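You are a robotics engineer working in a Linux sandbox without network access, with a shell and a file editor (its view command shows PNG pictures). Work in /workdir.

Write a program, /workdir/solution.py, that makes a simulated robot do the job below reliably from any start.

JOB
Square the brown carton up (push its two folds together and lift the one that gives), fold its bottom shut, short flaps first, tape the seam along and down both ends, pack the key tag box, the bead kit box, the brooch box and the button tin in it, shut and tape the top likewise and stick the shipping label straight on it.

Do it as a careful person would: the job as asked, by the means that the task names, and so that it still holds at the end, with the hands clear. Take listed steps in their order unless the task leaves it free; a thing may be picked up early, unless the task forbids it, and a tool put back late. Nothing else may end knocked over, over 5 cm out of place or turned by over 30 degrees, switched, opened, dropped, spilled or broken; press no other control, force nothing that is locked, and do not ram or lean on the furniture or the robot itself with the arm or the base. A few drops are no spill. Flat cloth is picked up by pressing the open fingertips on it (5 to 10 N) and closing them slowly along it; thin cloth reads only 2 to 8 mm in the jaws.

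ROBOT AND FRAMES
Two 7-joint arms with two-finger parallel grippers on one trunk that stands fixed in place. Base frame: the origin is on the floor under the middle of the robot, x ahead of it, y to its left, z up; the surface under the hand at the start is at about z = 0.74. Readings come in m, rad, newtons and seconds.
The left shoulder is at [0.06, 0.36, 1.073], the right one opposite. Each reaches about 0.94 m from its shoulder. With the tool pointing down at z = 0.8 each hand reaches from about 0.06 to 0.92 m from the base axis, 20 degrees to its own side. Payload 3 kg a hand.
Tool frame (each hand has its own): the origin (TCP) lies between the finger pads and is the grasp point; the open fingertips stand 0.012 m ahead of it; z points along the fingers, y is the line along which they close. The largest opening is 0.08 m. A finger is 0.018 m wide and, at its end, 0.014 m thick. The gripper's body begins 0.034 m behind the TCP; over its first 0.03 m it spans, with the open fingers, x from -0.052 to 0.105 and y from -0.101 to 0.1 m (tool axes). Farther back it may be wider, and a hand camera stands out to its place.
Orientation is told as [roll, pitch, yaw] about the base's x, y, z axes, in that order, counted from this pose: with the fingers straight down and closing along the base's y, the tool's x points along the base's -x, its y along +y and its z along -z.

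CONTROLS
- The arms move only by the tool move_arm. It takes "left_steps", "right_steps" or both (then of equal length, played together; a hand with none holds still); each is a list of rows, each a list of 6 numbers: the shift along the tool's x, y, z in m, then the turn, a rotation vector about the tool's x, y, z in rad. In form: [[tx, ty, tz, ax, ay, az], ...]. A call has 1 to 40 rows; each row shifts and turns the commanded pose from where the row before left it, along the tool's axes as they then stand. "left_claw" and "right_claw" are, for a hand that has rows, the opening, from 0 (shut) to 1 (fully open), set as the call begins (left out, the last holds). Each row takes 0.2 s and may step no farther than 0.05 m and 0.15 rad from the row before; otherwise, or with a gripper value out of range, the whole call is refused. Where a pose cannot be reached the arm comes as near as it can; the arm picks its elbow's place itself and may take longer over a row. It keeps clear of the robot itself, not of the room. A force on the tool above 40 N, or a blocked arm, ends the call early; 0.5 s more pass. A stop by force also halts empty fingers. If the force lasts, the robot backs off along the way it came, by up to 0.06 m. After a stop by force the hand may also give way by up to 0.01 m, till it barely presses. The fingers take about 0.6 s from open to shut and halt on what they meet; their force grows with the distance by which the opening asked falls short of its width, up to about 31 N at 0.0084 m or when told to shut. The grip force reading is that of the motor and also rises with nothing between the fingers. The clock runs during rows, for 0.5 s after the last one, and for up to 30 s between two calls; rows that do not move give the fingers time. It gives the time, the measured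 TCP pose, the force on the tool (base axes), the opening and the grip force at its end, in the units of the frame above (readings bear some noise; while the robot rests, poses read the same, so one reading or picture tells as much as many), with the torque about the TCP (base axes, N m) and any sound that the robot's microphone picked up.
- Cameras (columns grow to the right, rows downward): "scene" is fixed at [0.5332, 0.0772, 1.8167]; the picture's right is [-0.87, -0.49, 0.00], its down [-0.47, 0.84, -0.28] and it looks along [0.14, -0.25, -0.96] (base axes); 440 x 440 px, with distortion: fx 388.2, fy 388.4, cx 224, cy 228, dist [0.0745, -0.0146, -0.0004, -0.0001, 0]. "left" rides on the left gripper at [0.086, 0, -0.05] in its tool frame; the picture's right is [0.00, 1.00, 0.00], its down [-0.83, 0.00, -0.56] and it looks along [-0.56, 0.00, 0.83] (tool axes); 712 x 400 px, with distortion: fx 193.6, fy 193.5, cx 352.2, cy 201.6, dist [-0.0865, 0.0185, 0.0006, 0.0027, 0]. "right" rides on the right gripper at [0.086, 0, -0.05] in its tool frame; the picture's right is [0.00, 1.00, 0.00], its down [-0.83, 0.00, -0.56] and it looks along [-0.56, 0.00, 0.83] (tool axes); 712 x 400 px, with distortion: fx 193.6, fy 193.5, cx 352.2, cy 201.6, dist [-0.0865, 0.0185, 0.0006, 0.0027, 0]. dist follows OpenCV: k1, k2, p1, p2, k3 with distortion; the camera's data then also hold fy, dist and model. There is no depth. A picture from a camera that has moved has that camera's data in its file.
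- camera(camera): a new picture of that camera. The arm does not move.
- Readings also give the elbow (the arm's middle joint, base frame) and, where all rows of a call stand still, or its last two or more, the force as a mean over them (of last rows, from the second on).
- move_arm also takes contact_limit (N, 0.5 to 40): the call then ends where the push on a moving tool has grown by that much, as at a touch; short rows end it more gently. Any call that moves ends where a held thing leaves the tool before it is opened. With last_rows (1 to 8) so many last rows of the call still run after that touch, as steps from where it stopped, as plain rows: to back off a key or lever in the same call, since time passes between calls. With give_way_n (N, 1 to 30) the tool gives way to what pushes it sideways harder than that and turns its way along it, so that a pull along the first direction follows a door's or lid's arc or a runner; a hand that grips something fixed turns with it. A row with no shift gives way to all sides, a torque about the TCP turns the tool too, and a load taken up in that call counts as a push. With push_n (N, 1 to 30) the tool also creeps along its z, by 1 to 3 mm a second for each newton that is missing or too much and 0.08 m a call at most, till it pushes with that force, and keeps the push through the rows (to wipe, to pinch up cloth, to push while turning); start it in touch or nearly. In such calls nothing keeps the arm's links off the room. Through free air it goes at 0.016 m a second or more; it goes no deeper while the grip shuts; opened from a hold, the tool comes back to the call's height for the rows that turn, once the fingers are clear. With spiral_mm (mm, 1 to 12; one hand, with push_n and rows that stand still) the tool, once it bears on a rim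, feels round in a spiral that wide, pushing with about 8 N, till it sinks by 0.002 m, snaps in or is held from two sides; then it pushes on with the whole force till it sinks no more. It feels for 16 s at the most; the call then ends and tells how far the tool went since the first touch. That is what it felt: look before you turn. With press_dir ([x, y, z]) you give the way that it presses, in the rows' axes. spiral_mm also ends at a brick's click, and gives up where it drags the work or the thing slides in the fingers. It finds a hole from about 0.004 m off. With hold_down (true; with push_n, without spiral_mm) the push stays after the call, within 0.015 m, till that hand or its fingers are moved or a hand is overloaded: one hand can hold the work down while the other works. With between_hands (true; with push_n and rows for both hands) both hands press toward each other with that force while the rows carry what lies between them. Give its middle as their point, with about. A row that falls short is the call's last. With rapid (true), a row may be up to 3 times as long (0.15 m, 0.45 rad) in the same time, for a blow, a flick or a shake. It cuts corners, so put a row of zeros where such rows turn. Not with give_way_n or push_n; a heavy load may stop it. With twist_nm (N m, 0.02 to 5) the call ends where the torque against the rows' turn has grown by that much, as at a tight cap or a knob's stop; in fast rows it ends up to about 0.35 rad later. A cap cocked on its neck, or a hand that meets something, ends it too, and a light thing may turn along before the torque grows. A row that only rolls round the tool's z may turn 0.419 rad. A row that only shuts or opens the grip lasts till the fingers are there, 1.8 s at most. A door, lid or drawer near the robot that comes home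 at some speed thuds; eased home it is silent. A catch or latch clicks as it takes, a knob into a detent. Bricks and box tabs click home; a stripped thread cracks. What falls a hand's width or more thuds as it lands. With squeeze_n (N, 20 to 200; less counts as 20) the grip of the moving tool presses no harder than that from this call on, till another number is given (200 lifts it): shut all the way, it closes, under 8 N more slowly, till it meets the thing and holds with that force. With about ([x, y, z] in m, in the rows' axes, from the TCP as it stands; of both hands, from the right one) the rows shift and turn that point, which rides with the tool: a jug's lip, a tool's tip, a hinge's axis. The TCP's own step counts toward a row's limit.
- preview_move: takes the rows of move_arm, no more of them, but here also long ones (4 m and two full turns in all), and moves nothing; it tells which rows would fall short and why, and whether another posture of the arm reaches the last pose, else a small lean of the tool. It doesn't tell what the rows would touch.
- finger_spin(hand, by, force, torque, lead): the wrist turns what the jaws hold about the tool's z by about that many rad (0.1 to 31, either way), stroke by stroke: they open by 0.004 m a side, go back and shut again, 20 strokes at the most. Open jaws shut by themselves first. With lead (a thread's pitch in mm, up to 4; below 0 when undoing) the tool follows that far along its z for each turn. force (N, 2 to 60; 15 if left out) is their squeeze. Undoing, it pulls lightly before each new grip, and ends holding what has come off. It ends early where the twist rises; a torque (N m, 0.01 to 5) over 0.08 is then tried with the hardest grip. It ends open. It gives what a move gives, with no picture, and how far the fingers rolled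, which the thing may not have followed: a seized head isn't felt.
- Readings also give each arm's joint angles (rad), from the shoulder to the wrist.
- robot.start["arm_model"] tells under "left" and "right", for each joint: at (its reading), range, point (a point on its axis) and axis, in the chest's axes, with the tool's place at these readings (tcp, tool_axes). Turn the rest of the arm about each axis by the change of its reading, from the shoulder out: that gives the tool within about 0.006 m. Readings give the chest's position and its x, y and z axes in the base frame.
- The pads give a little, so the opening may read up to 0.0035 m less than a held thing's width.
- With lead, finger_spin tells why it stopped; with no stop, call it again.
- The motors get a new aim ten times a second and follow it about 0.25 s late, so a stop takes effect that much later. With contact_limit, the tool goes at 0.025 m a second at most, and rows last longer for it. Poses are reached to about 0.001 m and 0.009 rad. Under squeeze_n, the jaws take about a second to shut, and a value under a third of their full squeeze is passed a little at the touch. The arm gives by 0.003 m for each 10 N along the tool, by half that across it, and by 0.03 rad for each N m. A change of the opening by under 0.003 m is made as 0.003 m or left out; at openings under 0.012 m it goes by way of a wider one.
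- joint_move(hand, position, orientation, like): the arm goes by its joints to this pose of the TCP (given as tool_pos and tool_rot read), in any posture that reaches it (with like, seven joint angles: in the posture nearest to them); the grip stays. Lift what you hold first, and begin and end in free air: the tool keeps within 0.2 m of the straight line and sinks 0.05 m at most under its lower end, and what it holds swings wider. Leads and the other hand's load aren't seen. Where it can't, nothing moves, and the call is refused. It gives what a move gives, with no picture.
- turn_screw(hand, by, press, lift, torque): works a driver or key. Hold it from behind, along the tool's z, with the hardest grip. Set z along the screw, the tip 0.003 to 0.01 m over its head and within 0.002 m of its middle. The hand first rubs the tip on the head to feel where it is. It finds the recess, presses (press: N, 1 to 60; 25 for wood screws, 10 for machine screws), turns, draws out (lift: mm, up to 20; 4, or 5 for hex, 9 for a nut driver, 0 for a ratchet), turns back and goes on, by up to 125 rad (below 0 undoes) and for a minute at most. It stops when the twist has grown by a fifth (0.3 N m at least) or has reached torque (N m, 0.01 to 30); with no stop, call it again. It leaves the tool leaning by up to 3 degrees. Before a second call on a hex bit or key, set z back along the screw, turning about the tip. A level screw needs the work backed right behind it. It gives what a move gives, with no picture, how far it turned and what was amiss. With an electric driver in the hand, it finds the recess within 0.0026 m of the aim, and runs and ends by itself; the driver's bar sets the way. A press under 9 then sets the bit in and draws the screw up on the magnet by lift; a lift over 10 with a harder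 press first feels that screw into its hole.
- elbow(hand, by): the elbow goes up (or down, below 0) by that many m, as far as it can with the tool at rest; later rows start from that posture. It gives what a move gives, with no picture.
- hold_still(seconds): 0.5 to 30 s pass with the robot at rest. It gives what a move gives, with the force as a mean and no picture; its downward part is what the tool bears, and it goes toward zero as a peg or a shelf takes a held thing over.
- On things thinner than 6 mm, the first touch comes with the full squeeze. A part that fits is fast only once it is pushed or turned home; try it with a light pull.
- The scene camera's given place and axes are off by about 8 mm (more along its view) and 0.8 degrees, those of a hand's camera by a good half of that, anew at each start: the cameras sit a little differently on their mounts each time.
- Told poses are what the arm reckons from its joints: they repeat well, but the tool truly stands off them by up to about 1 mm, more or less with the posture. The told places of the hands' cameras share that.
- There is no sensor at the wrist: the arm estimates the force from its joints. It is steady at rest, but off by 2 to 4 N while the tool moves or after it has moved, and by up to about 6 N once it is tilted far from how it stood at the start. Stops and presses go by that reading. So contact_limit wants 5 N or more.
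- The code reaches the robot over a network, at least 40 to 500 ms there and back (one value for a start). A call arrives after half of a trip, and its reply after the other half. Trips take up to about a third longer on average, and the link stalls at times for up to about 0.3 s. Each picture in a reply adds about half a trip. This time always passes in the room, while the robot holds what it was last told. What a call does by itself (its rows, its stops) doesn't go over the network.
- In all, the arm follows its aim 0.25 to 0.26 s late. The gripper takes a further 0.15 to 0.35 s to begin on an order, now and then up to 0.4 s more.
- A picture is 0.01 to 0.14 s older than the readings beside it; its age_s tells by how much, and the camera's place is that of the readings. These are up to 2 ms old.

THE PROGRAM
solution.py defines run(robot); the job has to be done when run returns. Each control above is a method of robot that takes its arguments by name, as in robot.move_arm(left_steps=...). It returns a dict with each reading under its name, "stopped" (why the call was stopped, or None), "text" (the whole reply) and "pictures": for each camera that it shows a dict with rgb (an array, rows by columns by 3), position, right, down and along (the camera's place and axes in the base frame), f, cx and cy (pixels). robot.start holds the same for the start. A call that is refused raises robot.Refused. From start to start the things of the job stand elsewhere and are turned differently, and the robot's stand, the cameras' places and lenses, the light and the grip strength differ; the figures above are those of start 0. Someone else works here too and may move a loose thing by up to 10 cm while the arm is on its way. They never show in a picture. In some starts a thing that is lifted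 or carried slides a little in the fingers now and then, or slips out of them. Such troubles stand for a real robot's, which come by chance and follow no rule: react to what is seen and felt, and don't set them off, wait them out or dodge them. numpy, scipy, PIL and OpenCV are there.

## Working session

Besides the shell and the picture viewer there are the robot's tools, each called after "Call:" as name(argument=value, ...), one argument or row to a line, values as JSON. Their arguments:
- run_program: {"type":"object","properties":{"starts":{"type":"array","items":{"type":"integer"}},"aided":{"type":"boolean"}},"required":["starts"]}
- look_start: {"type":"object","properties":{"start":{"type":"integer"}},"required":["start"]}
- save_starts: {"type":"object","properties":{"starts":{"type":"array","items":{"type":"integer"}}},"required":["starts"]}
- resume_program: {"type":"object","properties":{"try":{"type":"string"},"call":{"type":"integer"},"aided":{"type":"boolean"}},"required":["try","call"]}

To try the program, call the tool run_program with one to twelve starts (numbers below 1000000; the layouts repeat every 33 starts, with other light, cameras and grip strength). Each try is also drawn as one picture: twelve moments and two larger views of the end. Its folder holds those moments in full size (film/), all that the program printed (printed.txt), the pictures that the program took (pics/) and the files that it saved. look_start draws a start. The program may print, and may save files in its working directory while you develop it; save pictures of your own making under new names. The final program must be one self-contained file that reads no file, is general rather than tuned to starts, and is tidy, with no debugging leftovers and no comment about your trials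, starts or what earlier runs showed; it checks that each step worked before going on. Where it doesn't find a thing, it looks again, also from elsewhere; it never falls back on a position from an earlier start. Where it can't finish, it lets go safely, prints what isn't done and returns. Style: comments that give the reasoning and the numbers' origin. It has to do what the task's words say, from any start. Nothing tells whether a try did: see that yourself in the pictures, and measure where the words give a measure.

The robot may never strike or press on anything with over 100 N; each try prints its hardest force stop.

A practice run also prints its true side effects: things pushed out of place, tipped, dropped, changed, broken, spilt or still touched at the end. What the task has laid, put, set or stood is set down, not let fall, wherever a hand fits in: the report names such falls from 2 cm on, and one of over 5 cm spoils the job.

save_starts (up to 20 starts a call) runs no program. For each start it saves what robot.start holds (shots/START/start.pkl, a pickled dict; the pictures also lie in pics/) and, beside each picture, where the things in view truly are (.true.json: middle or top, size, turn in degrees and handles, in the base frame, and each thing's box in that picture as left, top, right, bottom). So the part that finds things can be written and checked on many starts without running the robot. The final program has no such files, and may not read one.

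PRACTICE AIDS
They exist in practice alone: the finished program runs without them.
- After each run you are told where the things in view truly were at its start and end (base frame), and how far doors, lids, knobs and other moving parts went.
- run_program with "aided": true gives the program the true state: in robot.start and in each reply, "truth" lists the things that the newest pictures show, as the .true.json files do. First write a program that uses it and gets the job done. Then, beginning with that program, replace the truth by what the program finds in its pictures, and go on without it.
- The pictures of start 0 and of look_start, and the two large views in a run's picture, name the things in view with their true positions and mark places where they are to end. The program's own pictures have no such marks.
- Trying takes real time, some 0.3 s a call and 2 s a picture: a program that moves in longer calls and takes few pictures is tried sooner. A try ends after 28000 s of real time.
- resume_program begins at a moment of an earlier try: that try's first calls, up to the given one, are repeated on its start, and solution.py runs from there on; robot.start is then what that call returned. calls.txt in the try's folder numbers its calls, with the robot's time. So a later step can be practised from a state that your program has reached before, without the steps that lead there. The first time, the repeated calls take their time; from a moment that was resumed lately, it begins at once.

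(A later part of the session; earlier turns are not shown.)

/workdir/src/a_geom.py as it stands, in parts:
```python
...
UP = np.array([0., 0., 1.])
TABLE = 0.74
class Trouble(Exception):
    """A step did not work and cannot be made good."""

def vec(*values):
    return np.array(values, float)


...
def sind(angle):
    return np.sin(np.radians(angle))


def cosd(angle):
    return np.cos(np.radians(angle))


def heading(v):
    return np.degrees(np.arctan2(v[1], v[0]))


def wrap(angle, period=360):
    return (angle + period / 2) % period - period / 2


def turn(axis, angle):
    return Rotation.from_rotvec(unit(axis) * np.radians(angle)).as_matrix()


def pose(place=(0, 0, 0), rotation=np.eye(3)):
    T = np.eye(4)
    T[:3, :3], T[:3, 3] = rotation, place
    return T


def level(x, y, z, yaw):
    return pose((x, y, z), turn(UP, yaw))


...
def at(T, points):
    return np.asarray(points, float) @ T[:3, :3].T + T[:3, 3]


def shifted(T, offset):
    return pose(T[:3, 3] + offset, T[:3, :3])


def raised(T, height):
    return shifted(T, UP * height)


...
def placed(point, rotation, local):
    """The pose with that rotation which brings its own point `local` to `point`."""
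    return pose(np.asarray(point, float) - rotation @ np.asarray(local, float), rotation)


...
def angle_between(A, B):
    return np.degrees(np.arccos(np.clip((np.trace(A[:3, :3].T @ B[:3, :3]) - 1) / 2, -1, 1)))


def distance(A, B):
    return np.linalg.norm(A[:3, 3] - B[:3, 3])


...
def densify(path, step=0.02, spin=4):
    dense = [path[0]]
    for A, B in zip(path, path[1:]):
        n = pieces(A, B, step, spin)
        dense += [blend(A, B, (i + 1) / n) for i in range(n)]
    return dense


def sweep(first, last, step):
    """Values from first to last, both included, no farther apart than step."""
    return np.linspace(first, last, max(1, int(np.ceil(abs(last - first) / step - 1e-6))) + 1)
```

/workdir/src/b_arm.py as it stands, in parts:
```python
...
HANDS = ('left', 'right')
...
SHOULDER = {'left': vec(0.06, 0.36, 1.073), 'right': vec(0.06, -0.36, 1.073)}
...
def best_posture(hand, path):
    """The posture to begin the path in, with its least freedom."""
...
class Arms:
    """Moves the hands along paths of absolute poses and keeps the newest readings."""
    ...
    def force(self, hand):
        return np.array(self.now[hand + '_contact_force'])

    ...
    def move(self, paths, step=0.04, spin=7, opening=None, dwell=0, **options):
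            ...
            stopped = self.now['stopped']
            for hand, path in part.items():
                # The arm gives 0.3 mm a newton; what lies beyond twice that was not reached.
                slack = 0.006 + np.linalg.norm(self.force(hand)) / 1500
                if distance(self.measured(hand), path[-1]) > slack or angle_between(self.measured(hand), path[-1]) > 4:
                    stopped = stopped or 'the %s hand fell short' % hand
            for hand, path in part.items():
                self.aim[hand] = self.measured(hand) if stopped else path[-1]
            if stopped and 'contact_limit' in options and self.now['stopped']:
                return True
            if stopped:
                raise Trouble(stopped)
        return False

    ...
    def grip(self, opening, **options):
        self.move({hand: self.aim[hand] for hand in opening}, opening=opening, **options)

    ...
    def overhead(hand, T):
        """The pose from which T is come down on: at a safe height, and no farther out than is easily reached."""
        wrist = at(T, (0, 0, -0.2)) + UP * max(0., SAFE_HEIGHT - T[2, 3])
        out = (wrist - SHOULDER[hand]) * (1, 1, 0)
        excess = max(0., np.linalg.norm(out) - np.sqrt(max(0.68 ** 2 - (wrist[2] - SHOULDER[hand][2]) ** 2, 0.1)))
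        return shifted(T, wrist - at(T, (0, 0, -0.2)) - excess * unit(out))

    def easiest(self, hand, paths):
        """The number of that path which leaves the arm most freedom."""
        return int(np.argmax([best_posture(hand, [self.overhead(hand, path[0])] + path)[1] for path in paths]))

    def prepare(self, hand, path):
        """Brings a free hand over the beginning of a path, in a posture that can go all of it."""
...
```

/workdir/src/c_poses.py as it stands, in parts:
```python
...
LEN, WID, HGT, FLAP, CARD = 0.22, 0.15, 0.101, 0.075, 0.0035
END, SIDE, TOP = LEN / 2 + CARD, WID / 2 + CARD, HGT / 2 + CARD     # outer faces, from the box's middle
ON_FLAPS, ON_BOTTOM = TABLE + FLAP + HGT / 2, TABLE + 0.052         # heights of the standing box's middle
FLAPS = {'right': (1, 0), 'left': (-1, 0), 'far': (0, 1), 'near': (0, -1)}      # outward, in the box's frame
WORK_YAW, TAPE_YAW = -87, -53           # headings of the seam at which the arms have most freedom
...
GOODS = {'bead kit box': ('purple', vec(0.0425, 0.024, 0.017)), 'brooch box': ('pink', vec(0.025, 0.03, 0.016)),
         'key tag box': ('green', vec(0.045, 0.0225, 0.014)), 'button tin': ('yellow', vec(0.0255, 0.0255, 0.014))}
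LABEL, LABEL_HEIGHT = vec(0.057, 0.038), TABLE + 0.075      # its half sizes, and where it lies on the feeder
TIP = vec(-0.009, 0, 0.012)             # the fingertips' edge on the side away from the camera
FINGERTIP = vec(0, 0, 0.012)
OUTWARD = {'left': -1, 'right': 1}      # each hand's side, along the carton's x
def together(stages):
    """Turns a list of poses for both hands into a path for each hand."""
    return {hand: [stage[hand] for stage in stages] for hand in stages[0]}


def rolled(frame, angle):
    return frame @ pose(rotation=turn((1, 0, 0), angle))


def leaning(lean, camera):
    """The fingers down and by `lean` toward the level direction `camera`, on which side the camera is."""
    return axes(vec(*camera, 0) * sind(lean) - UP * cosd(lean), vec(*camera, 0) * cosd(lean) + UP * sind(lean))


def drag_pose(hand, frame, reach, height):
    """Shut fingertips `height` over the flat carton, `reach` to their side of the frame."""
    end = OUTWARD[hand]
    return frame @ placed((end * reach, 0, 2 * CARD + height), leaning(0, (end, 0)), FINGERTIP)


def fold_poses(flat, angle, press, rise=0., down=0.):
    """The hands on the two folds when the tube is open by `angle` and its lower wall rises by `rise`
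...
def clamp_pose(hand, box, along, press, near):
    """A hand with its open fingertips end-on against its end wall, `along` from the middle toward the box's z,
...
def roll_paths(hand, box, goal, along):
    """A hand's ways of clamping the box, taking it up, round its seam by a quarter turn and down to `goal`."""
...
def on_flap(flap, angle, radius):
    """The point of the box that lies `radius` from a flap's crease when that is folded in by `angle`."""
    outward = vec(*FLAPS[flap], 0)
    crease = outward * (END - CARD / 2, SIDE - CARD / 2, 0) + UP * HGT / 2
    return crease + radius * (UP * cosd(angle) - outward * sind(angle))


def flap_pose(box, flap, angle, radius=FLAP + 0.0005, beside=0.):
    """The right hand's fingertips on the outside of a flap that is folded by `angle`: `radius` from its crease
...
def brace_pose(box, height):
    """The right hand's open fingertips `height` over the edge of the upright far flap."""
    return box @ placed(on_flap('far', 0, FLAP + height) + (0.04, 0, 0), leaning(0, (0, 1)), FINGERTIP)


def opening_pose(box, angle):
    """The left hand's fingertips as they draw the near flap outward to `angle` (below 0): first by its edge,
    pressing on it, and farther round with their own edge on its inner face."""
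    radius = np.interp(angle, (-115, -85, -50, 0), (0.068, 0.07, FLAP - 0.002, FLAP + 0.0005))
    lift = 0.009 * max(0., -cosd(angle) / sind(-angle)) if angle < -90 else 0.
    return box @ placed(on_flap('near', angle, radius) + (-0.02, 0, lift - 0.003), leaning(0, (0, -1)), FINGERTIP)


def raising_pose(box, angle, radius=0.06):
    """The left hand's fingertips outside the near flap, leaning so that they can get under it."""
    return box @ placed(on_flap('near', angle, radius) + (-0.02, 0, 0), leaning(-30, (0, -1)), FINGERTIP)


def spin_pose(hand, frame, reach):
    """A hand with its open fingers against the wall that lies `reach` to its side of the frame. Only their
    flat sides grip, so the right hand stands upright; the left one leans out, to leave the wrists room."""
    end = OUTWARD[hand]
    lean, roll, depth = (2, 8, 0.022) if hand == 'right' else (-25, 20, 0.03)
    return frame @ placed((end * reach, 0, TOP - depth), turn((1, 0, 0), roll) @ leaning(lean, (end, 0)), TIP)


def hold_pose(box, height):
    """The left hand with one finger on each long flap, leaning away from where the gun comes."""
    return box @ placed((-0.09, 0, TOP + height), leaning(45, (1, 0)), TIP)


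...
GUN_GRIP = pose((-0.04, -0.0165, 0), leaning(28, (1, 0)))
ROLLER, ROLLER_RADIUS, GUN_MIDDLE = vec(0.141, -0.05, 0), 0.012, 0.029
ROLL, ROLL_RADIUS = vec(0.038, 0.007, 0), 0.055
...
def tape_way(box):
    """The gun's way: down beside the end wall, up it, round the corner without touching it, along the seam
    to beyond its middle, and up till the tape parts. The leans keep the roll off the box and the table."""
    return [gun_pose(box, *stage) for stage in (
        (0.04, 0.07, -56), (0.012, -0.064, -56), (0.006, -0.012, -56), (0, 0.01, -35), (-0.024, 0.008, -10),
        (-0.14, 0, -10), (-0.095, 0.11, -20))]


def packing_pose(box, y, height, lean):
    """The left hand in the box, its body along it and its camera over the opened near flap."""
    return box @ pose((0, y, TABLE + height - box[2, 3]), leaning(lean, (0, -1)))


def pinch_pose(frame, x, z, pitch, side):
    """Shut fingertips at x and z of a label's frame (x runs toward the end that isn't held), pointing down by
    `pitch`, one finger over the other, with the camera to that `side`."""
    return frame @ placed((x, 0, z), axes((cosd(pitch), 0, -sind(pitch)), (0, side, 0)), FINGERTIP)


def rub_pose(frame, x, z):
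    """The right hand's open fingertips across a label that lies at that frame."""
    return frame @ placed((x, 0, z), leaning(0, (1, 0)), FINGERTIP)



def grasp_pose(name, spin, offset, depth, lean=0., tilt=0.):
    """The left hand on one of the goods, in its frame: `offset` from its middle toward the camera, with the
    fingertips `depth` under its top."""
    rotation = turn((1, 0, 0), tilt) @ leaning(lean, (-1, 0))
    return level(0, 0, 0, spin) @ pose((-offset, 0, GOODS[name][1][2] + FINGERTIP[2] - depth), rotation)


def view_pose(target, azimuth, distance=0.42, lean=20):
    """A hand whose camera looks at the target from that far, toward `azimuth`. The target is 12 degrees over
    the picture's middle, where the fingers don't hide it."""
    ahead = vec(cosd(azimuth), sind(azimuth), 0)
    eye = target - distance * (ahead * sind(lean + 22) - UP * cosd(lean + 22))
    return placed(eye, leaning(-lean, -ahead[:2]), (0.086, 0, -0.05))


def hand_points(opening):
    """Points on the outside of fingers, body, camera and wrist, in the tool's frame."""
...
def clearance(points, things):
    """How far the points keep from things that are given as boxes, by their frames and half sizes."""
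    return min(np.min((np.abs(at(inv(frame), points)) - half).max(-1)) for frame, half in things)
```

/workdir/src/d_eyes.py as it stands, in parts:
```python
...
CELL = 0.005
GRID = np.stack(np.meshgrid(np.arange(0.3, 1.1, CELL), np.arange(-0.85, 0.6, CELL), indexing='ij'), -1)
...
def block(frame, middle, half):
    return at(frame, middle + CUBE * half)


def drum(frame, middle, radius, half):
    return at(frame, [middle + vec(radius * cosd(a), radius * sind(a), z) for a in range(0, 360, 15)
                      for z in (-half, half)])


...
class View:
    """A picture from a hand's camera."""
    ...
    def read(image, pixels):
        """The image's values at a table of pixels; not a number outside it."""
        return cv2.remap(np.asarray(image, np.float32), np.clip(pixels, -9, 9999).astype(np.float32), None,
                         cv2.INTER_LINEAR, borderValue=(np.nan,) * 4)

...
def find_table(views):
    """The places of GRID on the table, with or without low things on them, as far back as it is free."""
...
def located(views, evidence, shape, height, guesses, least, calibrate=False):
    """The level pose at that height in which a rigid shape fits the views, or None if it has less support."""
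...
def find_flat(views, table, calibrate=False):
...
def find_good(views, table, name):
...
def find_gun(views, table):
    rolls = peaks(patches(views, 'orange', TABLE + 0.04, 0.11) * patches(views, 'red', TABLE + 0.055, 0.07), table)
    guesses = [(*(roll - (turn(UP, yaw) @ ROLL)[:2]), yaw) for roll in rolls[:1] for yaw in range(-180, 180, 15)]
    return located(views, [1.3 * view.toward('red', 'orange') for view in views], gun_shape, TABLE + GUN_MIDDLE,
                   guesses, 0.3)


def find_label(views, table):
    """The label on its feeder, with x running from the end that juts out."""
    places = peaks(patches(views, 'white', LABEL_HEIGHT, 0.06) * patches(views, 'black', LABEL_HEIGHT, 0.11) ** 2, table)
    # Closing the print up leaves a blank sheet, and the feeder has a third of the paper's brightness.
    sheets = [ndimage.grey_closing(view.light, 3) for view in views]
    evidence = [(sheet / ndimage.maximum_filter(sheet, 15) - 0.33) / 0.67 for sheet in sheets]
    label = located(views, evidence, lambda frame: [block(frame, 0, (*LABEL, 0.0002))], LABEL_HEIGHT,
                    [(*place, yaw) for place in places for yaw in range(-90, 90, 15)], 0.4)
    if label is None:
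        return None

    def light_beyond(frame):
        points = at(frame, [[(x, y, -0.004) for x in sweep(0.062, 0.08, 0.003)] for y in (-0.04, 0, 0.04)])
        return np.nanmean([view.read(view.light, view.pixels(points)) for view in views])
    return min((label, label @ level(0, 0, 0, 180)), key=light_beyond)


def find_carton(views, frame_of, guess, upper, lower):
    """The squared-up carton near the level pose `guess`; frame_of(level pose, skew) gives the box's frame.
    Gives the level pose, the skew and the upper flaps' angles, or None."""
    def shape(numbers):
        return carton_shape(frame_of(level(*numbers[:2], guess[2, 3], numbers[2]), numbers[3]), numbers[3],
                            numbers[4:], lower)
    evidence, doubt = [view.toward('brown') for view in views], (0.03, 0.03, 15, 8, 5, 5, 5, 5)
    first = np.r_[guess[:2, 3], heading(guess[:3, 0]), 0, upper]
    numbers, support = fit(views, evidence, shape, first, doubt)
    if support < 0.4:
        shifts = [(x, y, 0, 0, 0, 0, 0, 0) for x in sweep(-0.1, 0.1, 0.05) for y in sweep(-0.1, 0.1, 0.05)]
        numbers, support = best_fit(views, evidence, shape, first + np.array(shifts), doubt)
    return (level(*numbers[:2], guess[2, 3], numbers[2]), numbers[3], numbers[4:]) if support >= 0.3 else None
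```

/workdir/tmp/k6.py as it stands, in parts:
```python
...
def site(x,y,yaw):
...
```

```bash
cd /workdir && python3 - <<'EOF'
p='src/d_eyes.py'; s=open(p).read()
a=s.index("    label = located(views, evidence, lambda frame"); b=s.index("def find_carton")
s=s[:a]+'''    return located(views, evidence, lambda frame: [block(frame, 0, (*LABEL, 0.0002))], LABEL_HEIGHT,
                   [(*place, yaw) for place in places for yaw in range(-75, 90, 15)], 0.4)


'''+s[b:]
s=s.replace('"""The label on its feeder, with x running from the end that juts out."""','"""The label on its feeder, with x running away from the robot: the feeder holds the near end out."""')
open(p,'w').write(s)
p='src/c_poses.py'; s=open(p).read()
s=s.replace('''    return box @ placed(on_flap('near', angle, radius) + (-0.02, 0, 0), leaning(-30, (0, -1)), FINGERTIP)''','''    return box @ placed(on_flap('near', angle, radius) + (0.017, 0, 0), turn(UP, -20) @ leaning(-30, (0, -1)), FINGERTIP)''')
s=s.replace('''def packing_pose(box, y, height, lean):
    """The left hand in the box, its body along it and its camera over the opened near flap."""
    return box @ pose((0, y, TABLE + height - box[2, 3]), leaning(lean, (0, -1)))
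''','''def packing_pose(box, y, height):
    """Where one of the goods lies across the box, with its middle at that y and that height over the table."""
    return box @ level(0, y, TABLE + height - box[2, 3], 90)
''')
s+='''

def work_points():
    """Points of hands, carton and tape roll where they come near the table, for work at the origin."""
    flat, upright, low = (level(0, 0, z, WORK_YAW) for z in (TABLE, ON_FLAPS, ON_BOTTOM))
    lying = rolled(raised(flat, SIDE), 90)
    tools = [T for angle in (0, 45, 90) for T in fold_poses(flat, angle, -0.012).values()]
    for hand in HANDS:
        tools += [clamp_pose(hand, box, along, press, 0) for press in (-0.025, 0.006) for box, along in
                  ((lying, 0.035), (lying, -0.02), (rolled(upright, 180), -0.02), (low, 0.035))]
        tools += [spin_pose(hand, level(0, 0, ON_BOTTOM, yaw), END + 0.025) for yaw in sweep(*SPIN_RANGE, 15)]
    return np.vstack([at(T, hand_points(0.04)) for T in tools] + [flat_points(flat)]
                     + [drum(flat, 0, np.hypot(END, SIDE) + 0.01, 0.001)]
                     + [drum(gun, ROLL, ROLL_RADIUS, 0.03) for gun in tape_way(level(0, 0, ON_BOTTOM, TAPE_YAW))[:2]])


def flat_points(flat):
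    return at(flat, [(x, y, 0.005) for x in sweep(-0.187, 0.187, 0.04) for y in sweep(-0.126, 0.126, 0.04)])
'''
s=s.replace("TIP = vec(-0.009","SPIN_RANGE, DRAG_RANGE = (-124, -30), (-105, -45)      # headings that the line between the hands may have\nTIP = vec(-0.009")
open(p,'w').write(s)
EOF
cat > src/e_job.py <<'EOF'


# ---------------------------------------------------------------- the job

# The hand's body just fits between the short flaps, so the goods go in a row across the middle, two high.
# For each: the grasp's offset and lean, which let the camera clear the near rim, then its y and its height.
PACKING = (('bead kit box', 0.029, 8, 0.03, 0.032), ('brooch box', 0, 12, -0.046, 0.035),
           ('key tag box', 0.027, 8, 0.022, 0.056), ('button tin', 0, 12, -0.049, 0.054))


class Job:

    def __init__(self, robot):
        self.robot, self.arms = robot, Arms(robot)
        self.mounts = {hand: np.zeros(6) for hand in HANDS}
        self.first_views = [View(hand, robot.start['pictures'][hand], self.mounts) for hand in HANDS]
        self.site = vec(0.62, -0.11)        # where both arms have most freedom for all that is done to the carton
        self.box, self.flaps, self.bottom = None, np.zeros(4), 0

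    def steps(self):
        return (('looking at the table', self.survey), ('making room', self.make_room),
                ('squaring the carton up', self.square_up), ('standing it bottom up', self.stand_up),
                ('folding the bottom', self.fold), ('taping the bottom', self.tape),
                ('turning it over', self.turn_over), ('packing', self.pack), ('folding the top', self.fold),
                ('taping the top', self.tape), ('labelling', self.stick_label))

    # ------------------------------------------------------------ looking and feeling

    def picture(self, hand):
        return View(hand, self.robot.camera(camera=hand)['pictures'][hand], self.mounts,
                    self.first_views[HANDS.index(hand)].table)

    def look(self, poses):
        # The hand that is over the carton leaves first.
        for hand in sorted(poses, key=lambda hand: np.linalg.norm(self.arms.aim[hand][:2, 3] - self.site)):
            self.arms.prepare(hand, [poses[hand]] * 2)
        self.arms.move(poses, opening={hand: 0.08 for hand in poses})
        return [self.picture(hand) for hand in poses]

    def retire(self, hand):
        """Takes a hand out of the other one's way."""
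        watching = view_pose(vec(*self.site, ON_FLAPS), 55 * OUTWARD[hand])
        self.arms.prepare(hand, [shifted(watching, (-0.08, -0.28 * OUTWARD[hand], 0))] * 2)

    def seek(self, name, find, hands, near):
        """Looks for a thing where it was last seen, and then from farther off and from other sides."""
        for azimuth, away in ((55, 0.42), (20, 0.55), (95, 0.5)):
            found = find(self.look({hand: view_pose(near[:3, 3], azimuth * OUTWARD[hand], away) for hand in hands}))
            if found is not None:
                return found
        raise Trouble('the %s is not to be seen' % name)

    def approach(self, name, find, place, plan, opening):
        """Brings the hands to the first poses of the paths plan(place), which are over the thing, and looks at
        it again from there. If it has been moved, begins anew. Gives the thing's place."""
        for _ in range(4):
            paths = plan(place)
            for hand, path in paths.items():
                self.arms.prepare(hand, path)
            self.arms.move({hand: path[0] for hand, path in paths.items()}, opening={hand: opening for hand in paths})
            seen = find([self.picture(hand) for hand in paths])
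            if seen is not None and distance(seen, place) < 0.012 and angle_between(seen, place) < 8:
                return seen
            place = self.seek(name, find, list(paths), place) if seen is None else seen
        raise Trouble('the %s does not stay in place' % name)

    def feel(self, hand, direction, force, give, reach):
        """Goes on in that direction till the hand pushes with `force`; `give` is how far it yields to a newton."""
        self.arms.move({hand: self.arms.aim[hand]}, dwell=1)
        free, gone = self.arms.force(hand), 0.
        for _ in range(20):
            missing = force - (free - self.arms.force(hand)) @ direction
            if abs(missing) < 1.5:
                return gone
            step = min(missing * give, 0.004)
            gone += step
            if gone > reach:
                break
            self.arms.move({hand: shifted(self.arms.aim[hand], step * direction)}, dwell=2)
        raise Trouble('the %s hand feels nothing where the carton should be' % hand)

    def see_box(self, views):
        found = find_carton(views, lambda box, skew: box, self.box, self.flaps, [self.bottom] * 4)
        if found is None:
            return None
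        self.box, _, self.flaps = found
        return self.box

    def measure_box(self):
        return self.seek('carton', self.see_box, HANDS, raised(self.box, 0.02))

    def see_flat(self, views):
        return find_flat(views, self.table)

    def survey(self):
        """Finds the things. The flat carton, seen from three sides by each hand, also shows how the cameras sit."""
        views = self.first_views[:]
        for x, away in ((0.65, 0.46), (0.58, 0.56)):
            for y, azimuth in ((0.3, 0), (0.05, 50), (0, 100)):
                views += self.look({hand: view_pose(vec(x, -0.15 - y * OUTWARD[hand], TABLE), azimuth * OUTWARD[hand], away)
                                    for hand in HANDS})
            self.table = find_table(views)
            self.flat = find_flat(views, self.table, calibrate=True)
            self.goods = {name: find_good(views, self.table, name) for name in GOODS}
            self.gun, self.label = find_gun(views, self.table), find_label(views, self.table)
            things = {'flat carton': self.flat, 'tape gun': self.gun, 'label': self.label, **self.goods}
            missing = [name for name, place in things.items() if place is None]
            if not missing:
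                break
        else:
            raise Trouble('not to be seen: ' + ', '.join(missing))
        columns = self.table[:, (GRID[0, :, 1] > -0.35) & (GRID[0, :, 1] < 0)]
        self.front = GRID[0, 0, 0] + CELL * np.median(columns.argmax(0))
        self.back = GRID[0, 0, 0] + CELL * np.percentile(columns.argmax(0) + columns.sum(0), 10)

    # ------------------------------------------------------------ making room

    def fixtures(self):
        """What has to stay where it is, as boxes: the feeder, the gun, and what stands at the back."""
        return [(self.label @ pose((0.014, 0, -0.04)), (0.071, 0.06, 0.04)),
                (self.gun @ pose((0.066, 0, 0)), (0.087, 0.0625, GUN_MIDDLE)),
                (self.gun @ pose((-0.0865, -0.0165, 0)), (0.0665, 0.012, 0.015)),
                (pose((self.back + 0.5, -0.3, 1)), (0.5, 0.35, 0.5))]

    def others(self, name):
        return self.fixtures() + [(place, GOODS[other][1]) for other, place in self.goods.items() if other != name]

    def make_room(self):
        work = work_points()

        def drawback(site):
            # The carton must stand on the table, and the left hand reaches 0.77 m with the fingers down.
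            lack = (self.front + 0.095 - site[0], np.linalg.norm(site - SHOULDER['left'][:2]) - 0.77,
                    0.012 - clearance(work + (*site, 0), self.fixtures()))
            return 10 * np.maximum(lack, 0).sum() + np.linalg.norm(site - self.site)
        self.site = min((vec(x, y) for x in sweep(0.5, 0.7, 0.01) for y in sweep(-0.22, 0.02, 0.01)), key=drawback)
        for _ in range(8):
            way = self.flat_way(self.flat)
            needed = np.vstack([work + (*self.site, 0)] + [flat_points(T) for T in densify(way, 0.03, 10)])
            in_the_way = [name for name, place in self.goods.items()
                          if clearance(needed, [(place, GOODS[name][1])]) < 0.025]
            if in_the_way:
                self.retire('right')
                self.put_aside(max(in_the_way, key=lambda name: self.grasps(name)[0][0]), needed)
            elif distance(self.flat, way[-1]) > 0.01 or angle_between(self.flat, way[-1]) > 4:
                self.drag()
            else:
                return
        raise Trouble('the flat carton does not come to its place')

    def flat_way(self, flat):
        """The shortest way to the site that keeps off the fixtures; it is turned at one place on the way."""
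        def drawback(way):
            lack = [0.015 - clearance(flat_points(T), self.fixtures()) for T in densify(way, 0.04, 15)]
            return 10 * np.maximum(lack, 0).sum() + sum(map(distance, way, way[1:]))
        places = [flat[:2, 3], self.site] + [(x, y) for x in self.front + sweep(0.09, 0.27, 0.03)
                                             for y in sweep(-0.28, 0, 0.035)]
        return min(([flat, level(*place, TABLE, heading(flat[:3, 0])), level(*place, TABLE, WORK_YAW),
                     level(*self.site, TABLE, WORK_YAW)] for place in places), key=drawback)

    def drag(self):
        """Both hands press on the flat carton with 10 N and take it along: they grip it better than the table."""
        def plan(flat):
            way = self.flat_way(flat)
            by = wrap(WORK_YAW - heading(flat[:3, 0]))
            first = np.clip(np.mean(DRAG_RANGE) - by / 2, *DRAG_RANGE)
            last = np.clip(first + by, *DRAG_RANGE)
            frames = [level(*T[:3, 3], yaw) for T, yaw in zip(way, (first, first, last, last))]
            frames = densify(frames if abs(last - first - by) < 1 else frames[:3], 0.05, 6)
            return {hand: [drag_pose(hand, frames[0], 0.11, 0.1), drag_pose(hand, frames[0], 0.11, 0.012)]
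                    + [drag_pose(hand, T, 0.11, -0.004) for T in frames] + [drag_pose(hand, frames[-1], 0.11, 0.05)]
                    for hand in HANDS}
        paths = plan(self.approach('flat carton', self.see_flat, self.flat, plan, 0.08))
        self.arms.move({hand: path[1] for hand, path in paths.items()}, opening={hand: 0 for hand in HANDS}, step=0.02)
        self.arms.move({hand: path[2] for hand, path in paths.items()}, step=0.005)
        self.arms.move({hand: path[3:] for hand, path in paths.items()}, step=0.015, spin=5)
        self.flat = self.seek('flat carton', self.see_flat, HANDS, level(*self.site, TABLE, 0))

    def grasps(self, name, choices=None):
        """Grasps on one of the goods, best first, each with its merit: room round the hand, and plainness."""
        half, rated = GOODS[name][1], []
        spins = range(0, 360, 30 if name == 'button tin' else 180)
        offsets = (0, 0.02, -0.02) if half[0] > 0.04 else (0,)
        choices = choices or [(offset, depth, lean, tilt) for offset in offsets for depth in (0.018, 0.012)
                              for lean in (0, 20, -20) for tilt in (0, 12, -12, 22, -22)]
        things = self.others(name) + ([] if self.flat is None else [(self.flat, (0.187, 0.126, 0.008))])
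        points = hand_points(2 * half[1] + 0.016)
        for spin in spins:
            for offset, depth, lean, tilt in choices:
                grasp = grasp_pose(name, spin, offset, depth, lean, tilt)
                tool = self.goods[name] @ grasp
                room = min(clearance(at(tool, points), things), at(tool, points)[:, 2].min() - TABLE, 0.008)
                awkward = abs(lean) / 20 + abs(tilt) / 8 + abs(offset) / 0.02 + abs(depth - 0.018) / 0.01 + tool[0, 0]
                rated.append((room - 0.0007 * awkward, grasp))
        return sorted(rated, key=lambda entry: -entry[0])

    def pick(self, name, choices, onward):
        """Takes one of the goods up with the left hand; onward(grasp) is the path that follows. Gives the grasp."""
        width, chosen = 2 * GOODS[name][1][1], []

        def find(views):
            found = find_good(views, self.table, name)
            if found is None:
                return None
            # Of the turns in which the thing looks the same, keep the one that it was known by.
            spin = wrap(heading(found[:3, 0]) - heading(self.goods[name][:3, 0]), 180) * (name != 'button tin')
            return level(*found[:3, 3], heading(self.goods[name][:3, 0]) + spin)

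        def plan(place):
            self.goods[name] = place
            for _, grasp in self.grasps(name, choices)[:40]:
                path = [raised(place @ grasp, 0.075), place @ grasp, raised(place @ grasp, 0.075)] + onward(grasp)
                if best_posture('left', [self.arms.overhead('left', path[0])] + path)[1] > 0.1:
                    chosen.append(grasp)
                    return {'left': path}
            raise Trouble('the %s is out of reach' % name)

        for _ in range(3):
            self.goods[name] = self.approach(name, find, self.goods[name], plan, 0.08)
            tool = self.goods[name] @ chosen[-1]
            self.arms.move({'left': raised(tool, 0.03)}, opening={'left': width + 0.016}, step=0.02)
            self.arms.move({'left': tool}, step=0.008)
            self.arms.grip({'left': 0}, squeeze_n=20)
            if abs(self.arms.width('left') - width) < 0.006:
                self.arms.move({'left': raised(tool, 0.075)}, step=0.02)
                return chosen[-1]
            self.arms.grip({'left': width + 0.016})
            self.arms.move({'left': raised(tool, 0.075)}, step=0.02)
        raise Trouble('the %s cannot be gripped' % name)

    def put_aside(self, name, needed):
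        """Sets one of the goods down at the nearest free place outside the room that the work needs."""
        half, others = GOODS[name][1], self.others(name)
        around = np.array([(x, y, 0) for x in sweep(-0.045, 0.045, 0.015) for y in sweep(-0.045, 0.045, 0.015)])

        def drawback(place):
            good = level(*place, TABLE + half[2], 0)
            cell = tuple(np.round((place + (0, 0.07) - GRID[0, 0]) / CELL).astype(int))
            lack = (0.035 - clearance(needed, [(good, half)]), 0.015 - clearance(at(good, around), others),
                    0.012 - clearance(at(good @ grasp_pose(name, 0, 0, 0.012), hand_points(0.08)), others),
                    0.1 * (not self.table[cell]))
            return 10 * np.maximum(lack, 0).sum() + np.linalg.norm(place - self.goods[name][:2, 3])
        place = min((vec(x, y) for x in sweep(self.front + 0.06, 0.78, 0.02) for y in sweep(0.1, 0.44, 0.02)), key=drawback)

        def goal(grasp):
            return min((level(*place, TABLE + half[2], yaw) for yaw in range(0, 360, 30 if name == 'button tin' else 180)),
                       key=lambda good: (good @ grasp)[0, 0])
        grasp = self.pick(name, None, lambda grasp: [raised(goal(grasp) @ grasp, 0.075), goal(grasp) @ grasp])
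        tool = goal(grasp) @ grasp
        self.arms.move({'left': [raised(tool, 0.075), raised(tool, 0.02)]}, step=0.03)
        self.arms.move({'left': tool}, step=0.007)
        self.arms.grip({'left': 2 * half[1] + 0.016})
        self.arms.move({'left': raised(tool, 0.075)}, step=0.02)
        self.goods[name] = goal(grasp)

    # ------------------------------------------------------------ the carton

    def square_up(self):
        def plan(flat):
            stages = [fold_poses(flat, angle, 0.003) for angle in range(0, 136, 5)]
            return {hand: [raised(fold_poses(flat, 0, -0.012)[hand], 0.1)] + together(stages)[hand][:count]
                    for hand, count in (('left', 22), ('right', 28))}
        flat = self.approach('flat carton', self.see_flat, self.flat, plan, 0.08)
        move, across = self.arms.move, flat[:3, 0]

        def lifted(press):
            poses = fold_poses(flat, 0, press)
            return {**poses, 'left': shifted(poses['left'], UP * 0.04 + across * 0.002)}

        def opened(angle, rise=0.):
            return fold_poses(flat, angle, max(0.004, 0.017 - 0.0825 * (1 - cosd(angle))), rise)

        def right_alone(angles, press, down):
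            return {'right': [fold_poses(flat, angle, press, down=down)['right'] for angle in angles]}

        move({hand: raised(T, 0.03) for hand, T in fold_poses(flat, 0, -0.012).items()},
             opening={hand: 0.04 for hand in HANDS}, step=0.02)
        move(fold_poses(flat, 0, -0.012), step=0.012)
        move(fold_poses(flat, 0, 0.007), step=0.004)
        # Lifting the left fold by 0.04 m while the folds are pushed together makes the tube spring open.
        move(lifted(0.007), step=0.006)
        move(lifted(0.017), step=0.003)
        move(together([opened(14, 10), opened(18, 5), opened(22)]), step=0.006)
        move(together([opened(angle) for angle in range(25, 71, 5)]), step=0.01, spin=3)
        move(together([fold_poses(flat, angle, 0.006, down=0.003) for angle in range(75, 106, 5)]), step=0.006)
        # The creases spring back, so the right hand goes on alone to 137 degrees; then the tube rests square.
        move(right_alone([105], 0.006, 0.005), step=0.003)
        left = self.arms.aim['left']
        move({'left': [shifted(left, 0.02 * (UP - across)), shifted(left, 0.15 * UP - 0.13 * across)]}, step=0.02)
        move(right_alone(range(110, 131, 5), 0.002, 0.005), step=0.008)
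        move(right_alone((135, 137), 0.002, 0.004), step=0.004)
        move(right_alone(range(130, 79, -5), 0, 0.003), step=0.012)
        move({'right': shifted(self.arms.aim['right'], 0.03 * across + 0.06 * UP)}, step=0.01)
        self.flat, self.box = None, self.measure_tube(flat)

    def measure_tube(self, guess):
        """The frame of the carton that lies on its side."""
        def lying(floor, skew):
            return rolled(raised(floor, CARD / 2 + (SIDE - CARD / 2) * cosd(skew)), 90)

        def find(views):
            return find_carton(views, lying, guess, [self.bottom * 0] * 4, [self.bottom] * 4)
        floor, skew, _ = self.seek('carton', find, HANDS, raised(guess, SIDE))
        if abs(skew) > 20:
            raise Trouble('the carton does not stay square')
        return lying(floor, 0)

    def roll(self, box, goal, along):
        """Clamps the box by its ends, gives it a quarter turn in the air and sets it down at `goal`."""
        paths = {}
        for hand in HANDS:
            choices = roll_paths(hand, box, goal, along)
            paths[hand] = choices[self.arms.easiest(hand, choices)]
            self.arms.prepare(hand, paths[hand])

        def go(part, **options):
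            self.arms.move({hand: path[part] for hand, path in paths.items()}, **options)
        go(0, opening={hand: 0.035 for hand in HANDS})
        go(1, step=0.006)
        go(slice(2, -2), step=0.02, spin=5)
        go(slice(-2, None), step=0.008)
        self.arms.move({hand: shifted(path[-1], 0.15 * UP + 0.02 * OUTWARD[hand] * goal[:3, 0]) for hand, path in paths.items()})

    def stand_up(self):
        goal = level(*self.site, ON_FLAPS, WORK_YAW)
        self.roll(self.box, goal, 0.02)
        self.box = goal
        self.measure_box()

    def turn_over(self):
        self.spin(WORK_YAW - heading(self.box[:3, 0]))
        floor = level(*self.site, TABLE, WORK_YAW)
        self.roll(rolled(self.box, 180), rolled(raised(floor, SIDE + 0.002), 90), -0.02)
        self.bottom, self.flaps, self.box = 90, np.zeros(4), level(*self.site, ON_BOTTOM, WORK_YAW)
        self.roll(self.measure_tube(floor), raised(self.box, 0.003), 0.035)
        self.measure_box()

    def fold(self):
        for flaps in (('right', 'left'), ('far', 'near')):
            self.retire('left')
            self.arms.prepare('right', [flap_pose(self.box, flap, angle) for flap in flaps for angle in (0, 90, 0)])
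            for flap in flaps:
                self.stroke(flap)
                if FLAPS[flap][0]:
                    self.crease(flap)
                self.flaps[list(FLAPS).index(flap)] = 88 if FLAPS[flap][0] else 45
            self.measure_box()

    def stroke(self, flap):
        """Presses on a flap's edge and takes it round till it lies level. It springs half of the way back."""
        path = [flap_pose(self.box, flap, angle) for angle in sweep(self.flaps[list(FLAPS).index(flap)], 90, 6)]
        move, over = self.arms.move, raised(path[0], 0.02)
        move({'right': raised(self.arms.aim['right'], max(0, over[2, 3] - self.arms.aim['right'][2, 3]))})
        move({'right': over}, opening={'right': 0 if FLAPS[flap][0] else 0.05})
        move({'right': path[0]}, step=0.01)
        move({'right': path[1:]}, step=0.012)
        move({'right': path[-3:4:-2]}, step=0.02)

    def crease(self, flap):
        """Bends a short flap far into the box and pinches its crease, so that it stays down under the long ones."""
        def on_face(angles):
            return {'right': [flap_pose(self.box, flap, angle, *((0.042, 0.029) if angle <= 90 else (0.028, 0.015)))
                              for angle in angles]}
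        move = self.arms.move
        move(on_face([30]), opening={'right': 0.03})
        move(on_face([*sweep(36, 90, 9), 100, 110, 120]), step=0.012)
        try:
            move({'right': raised(flap_pose(self.box, flap, 90, 0.0033), -0.0165)}, opening={'right': 0.012})
        except Slipped:
            pass        # the flap passes between the fingers, which feels like a thing that is lost
        self.robot.hold_still(seconds=5)
        move(on_face([120]), opening={'right': 0.03}, dwell=1)
        move(on_face([100, 80, 60]), step=0.02)

    def spin(self, by):
        """Slides the box round between both hands. They take it by its ends or its sides, as their range allows."""
        for _ in range(6):
            if abs(by) < 4:
                return
            yaw = heading(self.box[:3, 0])
            first = wrap(yaw - np.mean(SPIN_RANGE) + 5 * np.sign(by), 90) + np.mean(SPIN_RANGE) - 5 * np.sign(by)
            reach = SIDE if round((first - yaw) / 90) % 2 else END
            part = np.clip(first + by, *SPIN_RANGE) - first
            way = [level(*(self.box[:2, 3] + share * (self.site - self.box[:2, 3])), self.box[2, 3], first + share * part)
                   for share in sweep(0, 1, 6 / abs(part))]

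            def both(frames, beyond, height=0.):
                return {hand: [raised(spin_pose(hand, frame, reach + beyond), height) for frame in frames] for hand in HANDS}
            for hand in HANDS:
                self.arms.prepare(hand, both(way[:1], 0.04, 0.1)[hand] + both(way, 0)[hand])
            self.arms.move(both(way[:1], 0.01, 0.07), opening={hand: 0.06 for hand in HANDS})
            self.arms.move(both(way[:1], 0.01), step=0.012)
            self.arms.move(both(way[:1], -0.005), step=0.005)
            self.arms.move(both(way, -0.005), step=0.02, spin=6)
            self.arms.move(both(way[-1:], 0.01), step=0.01)
            self.arms.move(both(way[-1:], 0.015, 0.07), step=0.015)
            # The box's x stays toward the right hand, so a half turn swaps the flaps' names.
            self.box = level(*way[-1][:3, 3], wrap(yaw + part + 90, 180) - 90)
            if abs(wrap(yaw + part + 90)) > 90:
                self.flaps = self.flaps[[1, 0, 3, 2]]
            by -= part + wrap(heading(self.measure_box()[:3, 0]) - yaw - part, 180)
        raise Trouble('the carton does not turn')

    # ------------------------------------------------------------ tape

    def tape(self):
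        """The wrist can't take the gun round both corners, so each half is taped from its own end, overlapping."""
        for half_turn in (0, -180):
            self.spin(TAPE_YAW - heading(self.box[:3, 0]) + half_turn)
            self.retire('left')
            way = self.take_gun()
            self.arms.prepare('left', [hold_pose(self.box, 0.08), hold_pose(self.box, 0)])
            self.arms.move({'left': hold_pose(self.box, 0.07)}, opening={'left': 0.08})
            self.arms.move({'left': hold_pose(self.box, -0.007)}, step=0.008)
            self.run_tape()
            self.arms.move({'left': hold_pose(self.box, 0.07)}, step=0.015)
            self.retire('left')
            self.put_gun(way)
            self.flaps = vec(90, 90, 90, 90)
            self.measure_box()

    def take_gun(self):
        """Takes the gun up and brings it over the box's end. Gives the way that it came by."""
        work, chosen = [gun @ GUN_GRIP for gun in tape_way(self.box)], []

        def plan(gun):
            tool = gun @ GUN_GRIP
            ways = [[raised(tool, 0.27), level(0.7, -0.45, 1.08, heading(gun[:3, 0]) + by) @ GUN_GRIP,
                     raised(work[0], max(0, 1.05 - work[0][2, 3]))] for by in (-70, 0, 60)]
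            paths = [[raised(tool, 0.17), tool] + way + work + way[::-1] + [tool] for way in ways]
            best = self.arms.easiest('right', paths)
            chosen.append(ways[best])
            return {'right': paths[best]}
        self.gun = self.approach('tape gun', lambda views: find_gun(views, self.table), self.gun, plan, 0.08)
        tool = self.gun @ GUN_GRIP
        self.arms.move({'right': raised(tool, 0.06)}, opening={'right': 0.05})
        self.arms.move({'right': tool}, step=0.012)
        self.arms.grip({'right': 0}, squeeze_n=200)
        if abs(self.arms.width('right') - 0.022) > 0.004:
            raise Trouble('the tape gun is not in the hand')
        self.arms.move({'right': raised(tool, 0.03)}, step=0.01)
        self.arms.move({'right': chosen[-1]}, step=0.03, spin=6)
        return chosen[-1]

    def run_tape(self):
        way, along, move = [gun @ GUN_GRIP for gun in tape_way(self.box)], self.box[:3, 0], self.arms.move
        move({'right': way[:2]}, step=0.02)
        self.feel('right', -along, 7, 0.0007, 0.03)
        move({'right': raised(self.arms.aim['right'], 0.047)}, step=0.005)
        move({'right': way[2:5]}, step=0.012, spin=5)
        self.feel('right', -UP, 8, 0.0004, 0.02)
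        move({'right': shifted(self.arms.aim['right'], -along * (END + 0.003))}, step=0.008)
        move({'right': [raised(self.arms.aim['right'], 0.02), way[-1]]}, step=0.015)

    def put_gun(self, way):
        tool = self.gun @ GUN_GRIP
        self.arms.move({'right': way[::-1]}, step=0.03, spin=6)
        self.arms.move({'right': raised(tool, 0.02)}, step=0.02)
        self.arms.move({'right': tool}, step=0.005)
        self.arms.grip({'right': 0.05})
        self.arms.move({'right': raised(tool, 0.15)}, step=0.02)

    # ------------------------------------------------------------ packing

    def bend_near_flap(self, path, there, opening, dwell):
        """The left hand takes the near flap along path[:there] and lets it go along the rest, while the right
        hand holds the box by pressing on the far flap's edge."""
        self.retire('left')
        self.arms.prepare('right', [brace_pose(self.box, 0.03), brace_pose(self.box, 0)])
        self.arms.move({'right': [brace_pose(self.box, 0.03), brace_pose(self.box, 0.004)]}, opening={'right': 0.05}, step=0.02)
        self.feel('right', -UP, 15, 0.0004, 0.02)
        self.arms.prepare('left', path)
        self.arms.move({'left': path[0]}, opening={'left': opening}, step=0.03)
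        self.arms.move({'left': path[1:there]}, step=0.012, dwell=dwell)
        self.arms.move({'left': path[there:]}, step=0.015)
        self.retire('left')
        self.arms.move({'right': brace_pose(self.box, 0.04)}, step=0.015)

    def pack(self):
        # Bent to 125 degrees outward, the near flap rests about 70 degrees open.
        out = [opening_pose(self.box, angle) for angle in sweep(self.flaps[3], -125, 7)]
        self.bend_near_flap([raised(out[0], 0.025)] + out + out[:-9:-1] + [raised(out[-8], 0.05)], len(out) + 1, 0.04, 25)
        self.flaps[3] = -70
        self.measure_box()
        for name, *how in PACKING:
            self.put_in(name, *how)
        angles = sweep(self.flaps[3] - 30, 50, 10)
        path = ([raised(raising_pose(self.box, angles[0], 0.11), 0.12), raising_pose(self.box, angles[0], 0.11)]
                + [raising_pose(self.box, angle) for angle in angles])
        self.bend_near_flap(path + [raising_pose(self.box, angle) for angle in sweep(50, -35, 10)]
                            + [raising_pose(self.box, -35, 0.13)], len(path), 0, 0)
        self.flaps[3] = -10
        self.measure_box()

    def put_in(self, name, offset, lean, y, height):
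        def way_in(grasp):
            # It goes down 0.015 m short of the far wall, whose flap stands upright.
            tools = [packing_pose(self.box, *place) for place in
                     ((min(y, 0.012), 0.24), (min(y, 0.012), 0.2), (min(y, 0.012), height + 0.004), (y, height))]
            return [min((tool @ level(0, 0, 0, spin) @ grasp for spin in range(0, 360, 30 if name == 'button tin' else 180)),
                        key=lambda T: T[:3, 0] @ self.box[:3, 1]) for tool in tools]
        self.retire('right')
        grasp = self.pick(name, [(offset, 0.012, lean, 0)], lambda grasp: way_in(grasp))
        del self.goods[name]
        way = way_in(grasp)
        self.arms.move({'left': [raised(self.arms.aim['left'], way[0][2, 3] - self.arms.aim['left'][2, 3])] + way[:2]}, step=0.03)
        self.arms.move({'left': way[2:]}, step=0.01, contact_limit=8)
        self.arms.grip({'left': 2 * GOODS[name][1][1] + 0.014})
        self.arms.move({'left': [raised(self.arms.aim['left'], 0.015), raised(way[2], 0.015), way[1]]}, step=0.015)
        self.measure_box()

    # ------------------------------------------------------------ the label

    def stick_label(self):
        goal, chosen = self.box @ pose((0, -0.03, TOP)), []

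        def laying(side):
            # The label hangs at 50 degrees. Its free end is set down first, and the rest follows on an arc round it.
            arc = [(LABEL[0] - 0.096 * cosd(angle), 0.096 * sind(angle), 42) for angle in (50, 42, 34, 26)]
            path = [pinch_pose(goal, *stage, side) for stage in arc + [(-0.034, 0.028, 48), (-0.036, 0.019, 55)]]
            return [raised(path[0], 0.06), raised(path[0], 0.01)] + path

        def peeling(label, side):
            return [pinch_pose(label, x, z, 42, side) for x, z in
                    ((-0.09, 0.05), (-0.06, 0.013), (-0.038, 0.01), (-0.035, 0.02), (-0.02, 0.06), (-0.02, 0.14))]

        def plan(label):
            over = view_pose(label[:3, 3], heading(label[:3, 0]), 0.24, 5)
            paths = [[over] + peeling(label, side) + laying(side) for side in (1, -1)]
            best = self.arms.easiest('left', paths)
            chosen.append((1, -1)[best])
            return {'left': paths[best]}
        self.retire('right')
        self.label = self.approach('label', lambda views: find_label(views, self.table), self.label, plan, 0.08)
        move, peel, lay = self.arms.move, peeling(self.label, chosen[-1]), laying(chosen[-1])
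        move({'left': [raised(peel[0], 0.08), peel[0]]}, opening={'left': 0.05})
        move({'left': peel[1:3]}, step=0.006)
        self.arms.grip({'left': 0}, squeeze_n=200)
        move({'left': peel[3:]}, step=0.006)
        self.arms.prepare('right', [rub_pose(goal, 0.16, 0.06), rub_pose(goal, 0.04, 0), rub_pose(goal, -0.05, 0)])
        move({'right': rub_pose(goal, 0.16, 0.06)}, opening={'right': 0.04})
        move({'left': lay[:2]}, step=0.02)
        move({'left': lay[2:]}, step=0.005)
        move({'right': [rub_pose(goal, 0.04, 0.03), rub_pose(goal, 0.04, 0.005)]}, step=0.012)
        height = 0.005 - self.feel('right', -UP, 7, 0.0004, 0.02)
        self.arms.grip({'left': 0.012})
        move({'left': pinch_pose(goal, -0.07, 0.02, 55, chosen[-1])}, step=0.004)
        move({'left': pinch_pose(goal, -0.15, 0.1, 55, chosen[-1])}, step=0.015)
        self.retire('left')
        move({'right': [rub_pose(goal, 0.04, 0.012)] + [rub_pose(goal, x, z) for x in sweep(0.02, -0.048, 0.018) + 0
                                                        for z in (0.012, height, height, 0.012)]}, step=0.006)
        self.retire('right')


def run(robot):
    job = Job(robot)
    for name, step in job.steps():
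        step()
EOF
python3 - <<'EOF'
p='/workdir/src/a_geom.py'; s=open(p).read()
s=s.replace('''def vec(*values):''','''class Slipped(Trouble):
    """What a hand held has left it."""


def vec(*values):''',1)
open(p,'w').write(s)
p='/workdir/src/b_arm.py'; s=open(p).read()
s=s.replace('''            if stopped and 'contact_limit' in options and self.now['stopped']:
''','''            if stopped and 'left the tool' in stopped:
                raise Slipped(stopped)
            if stopped and 'contact_limit' in options and self.now['stopped']:
''')
open(p,'w').write(s)
EOF
```

```text
(no output)
```

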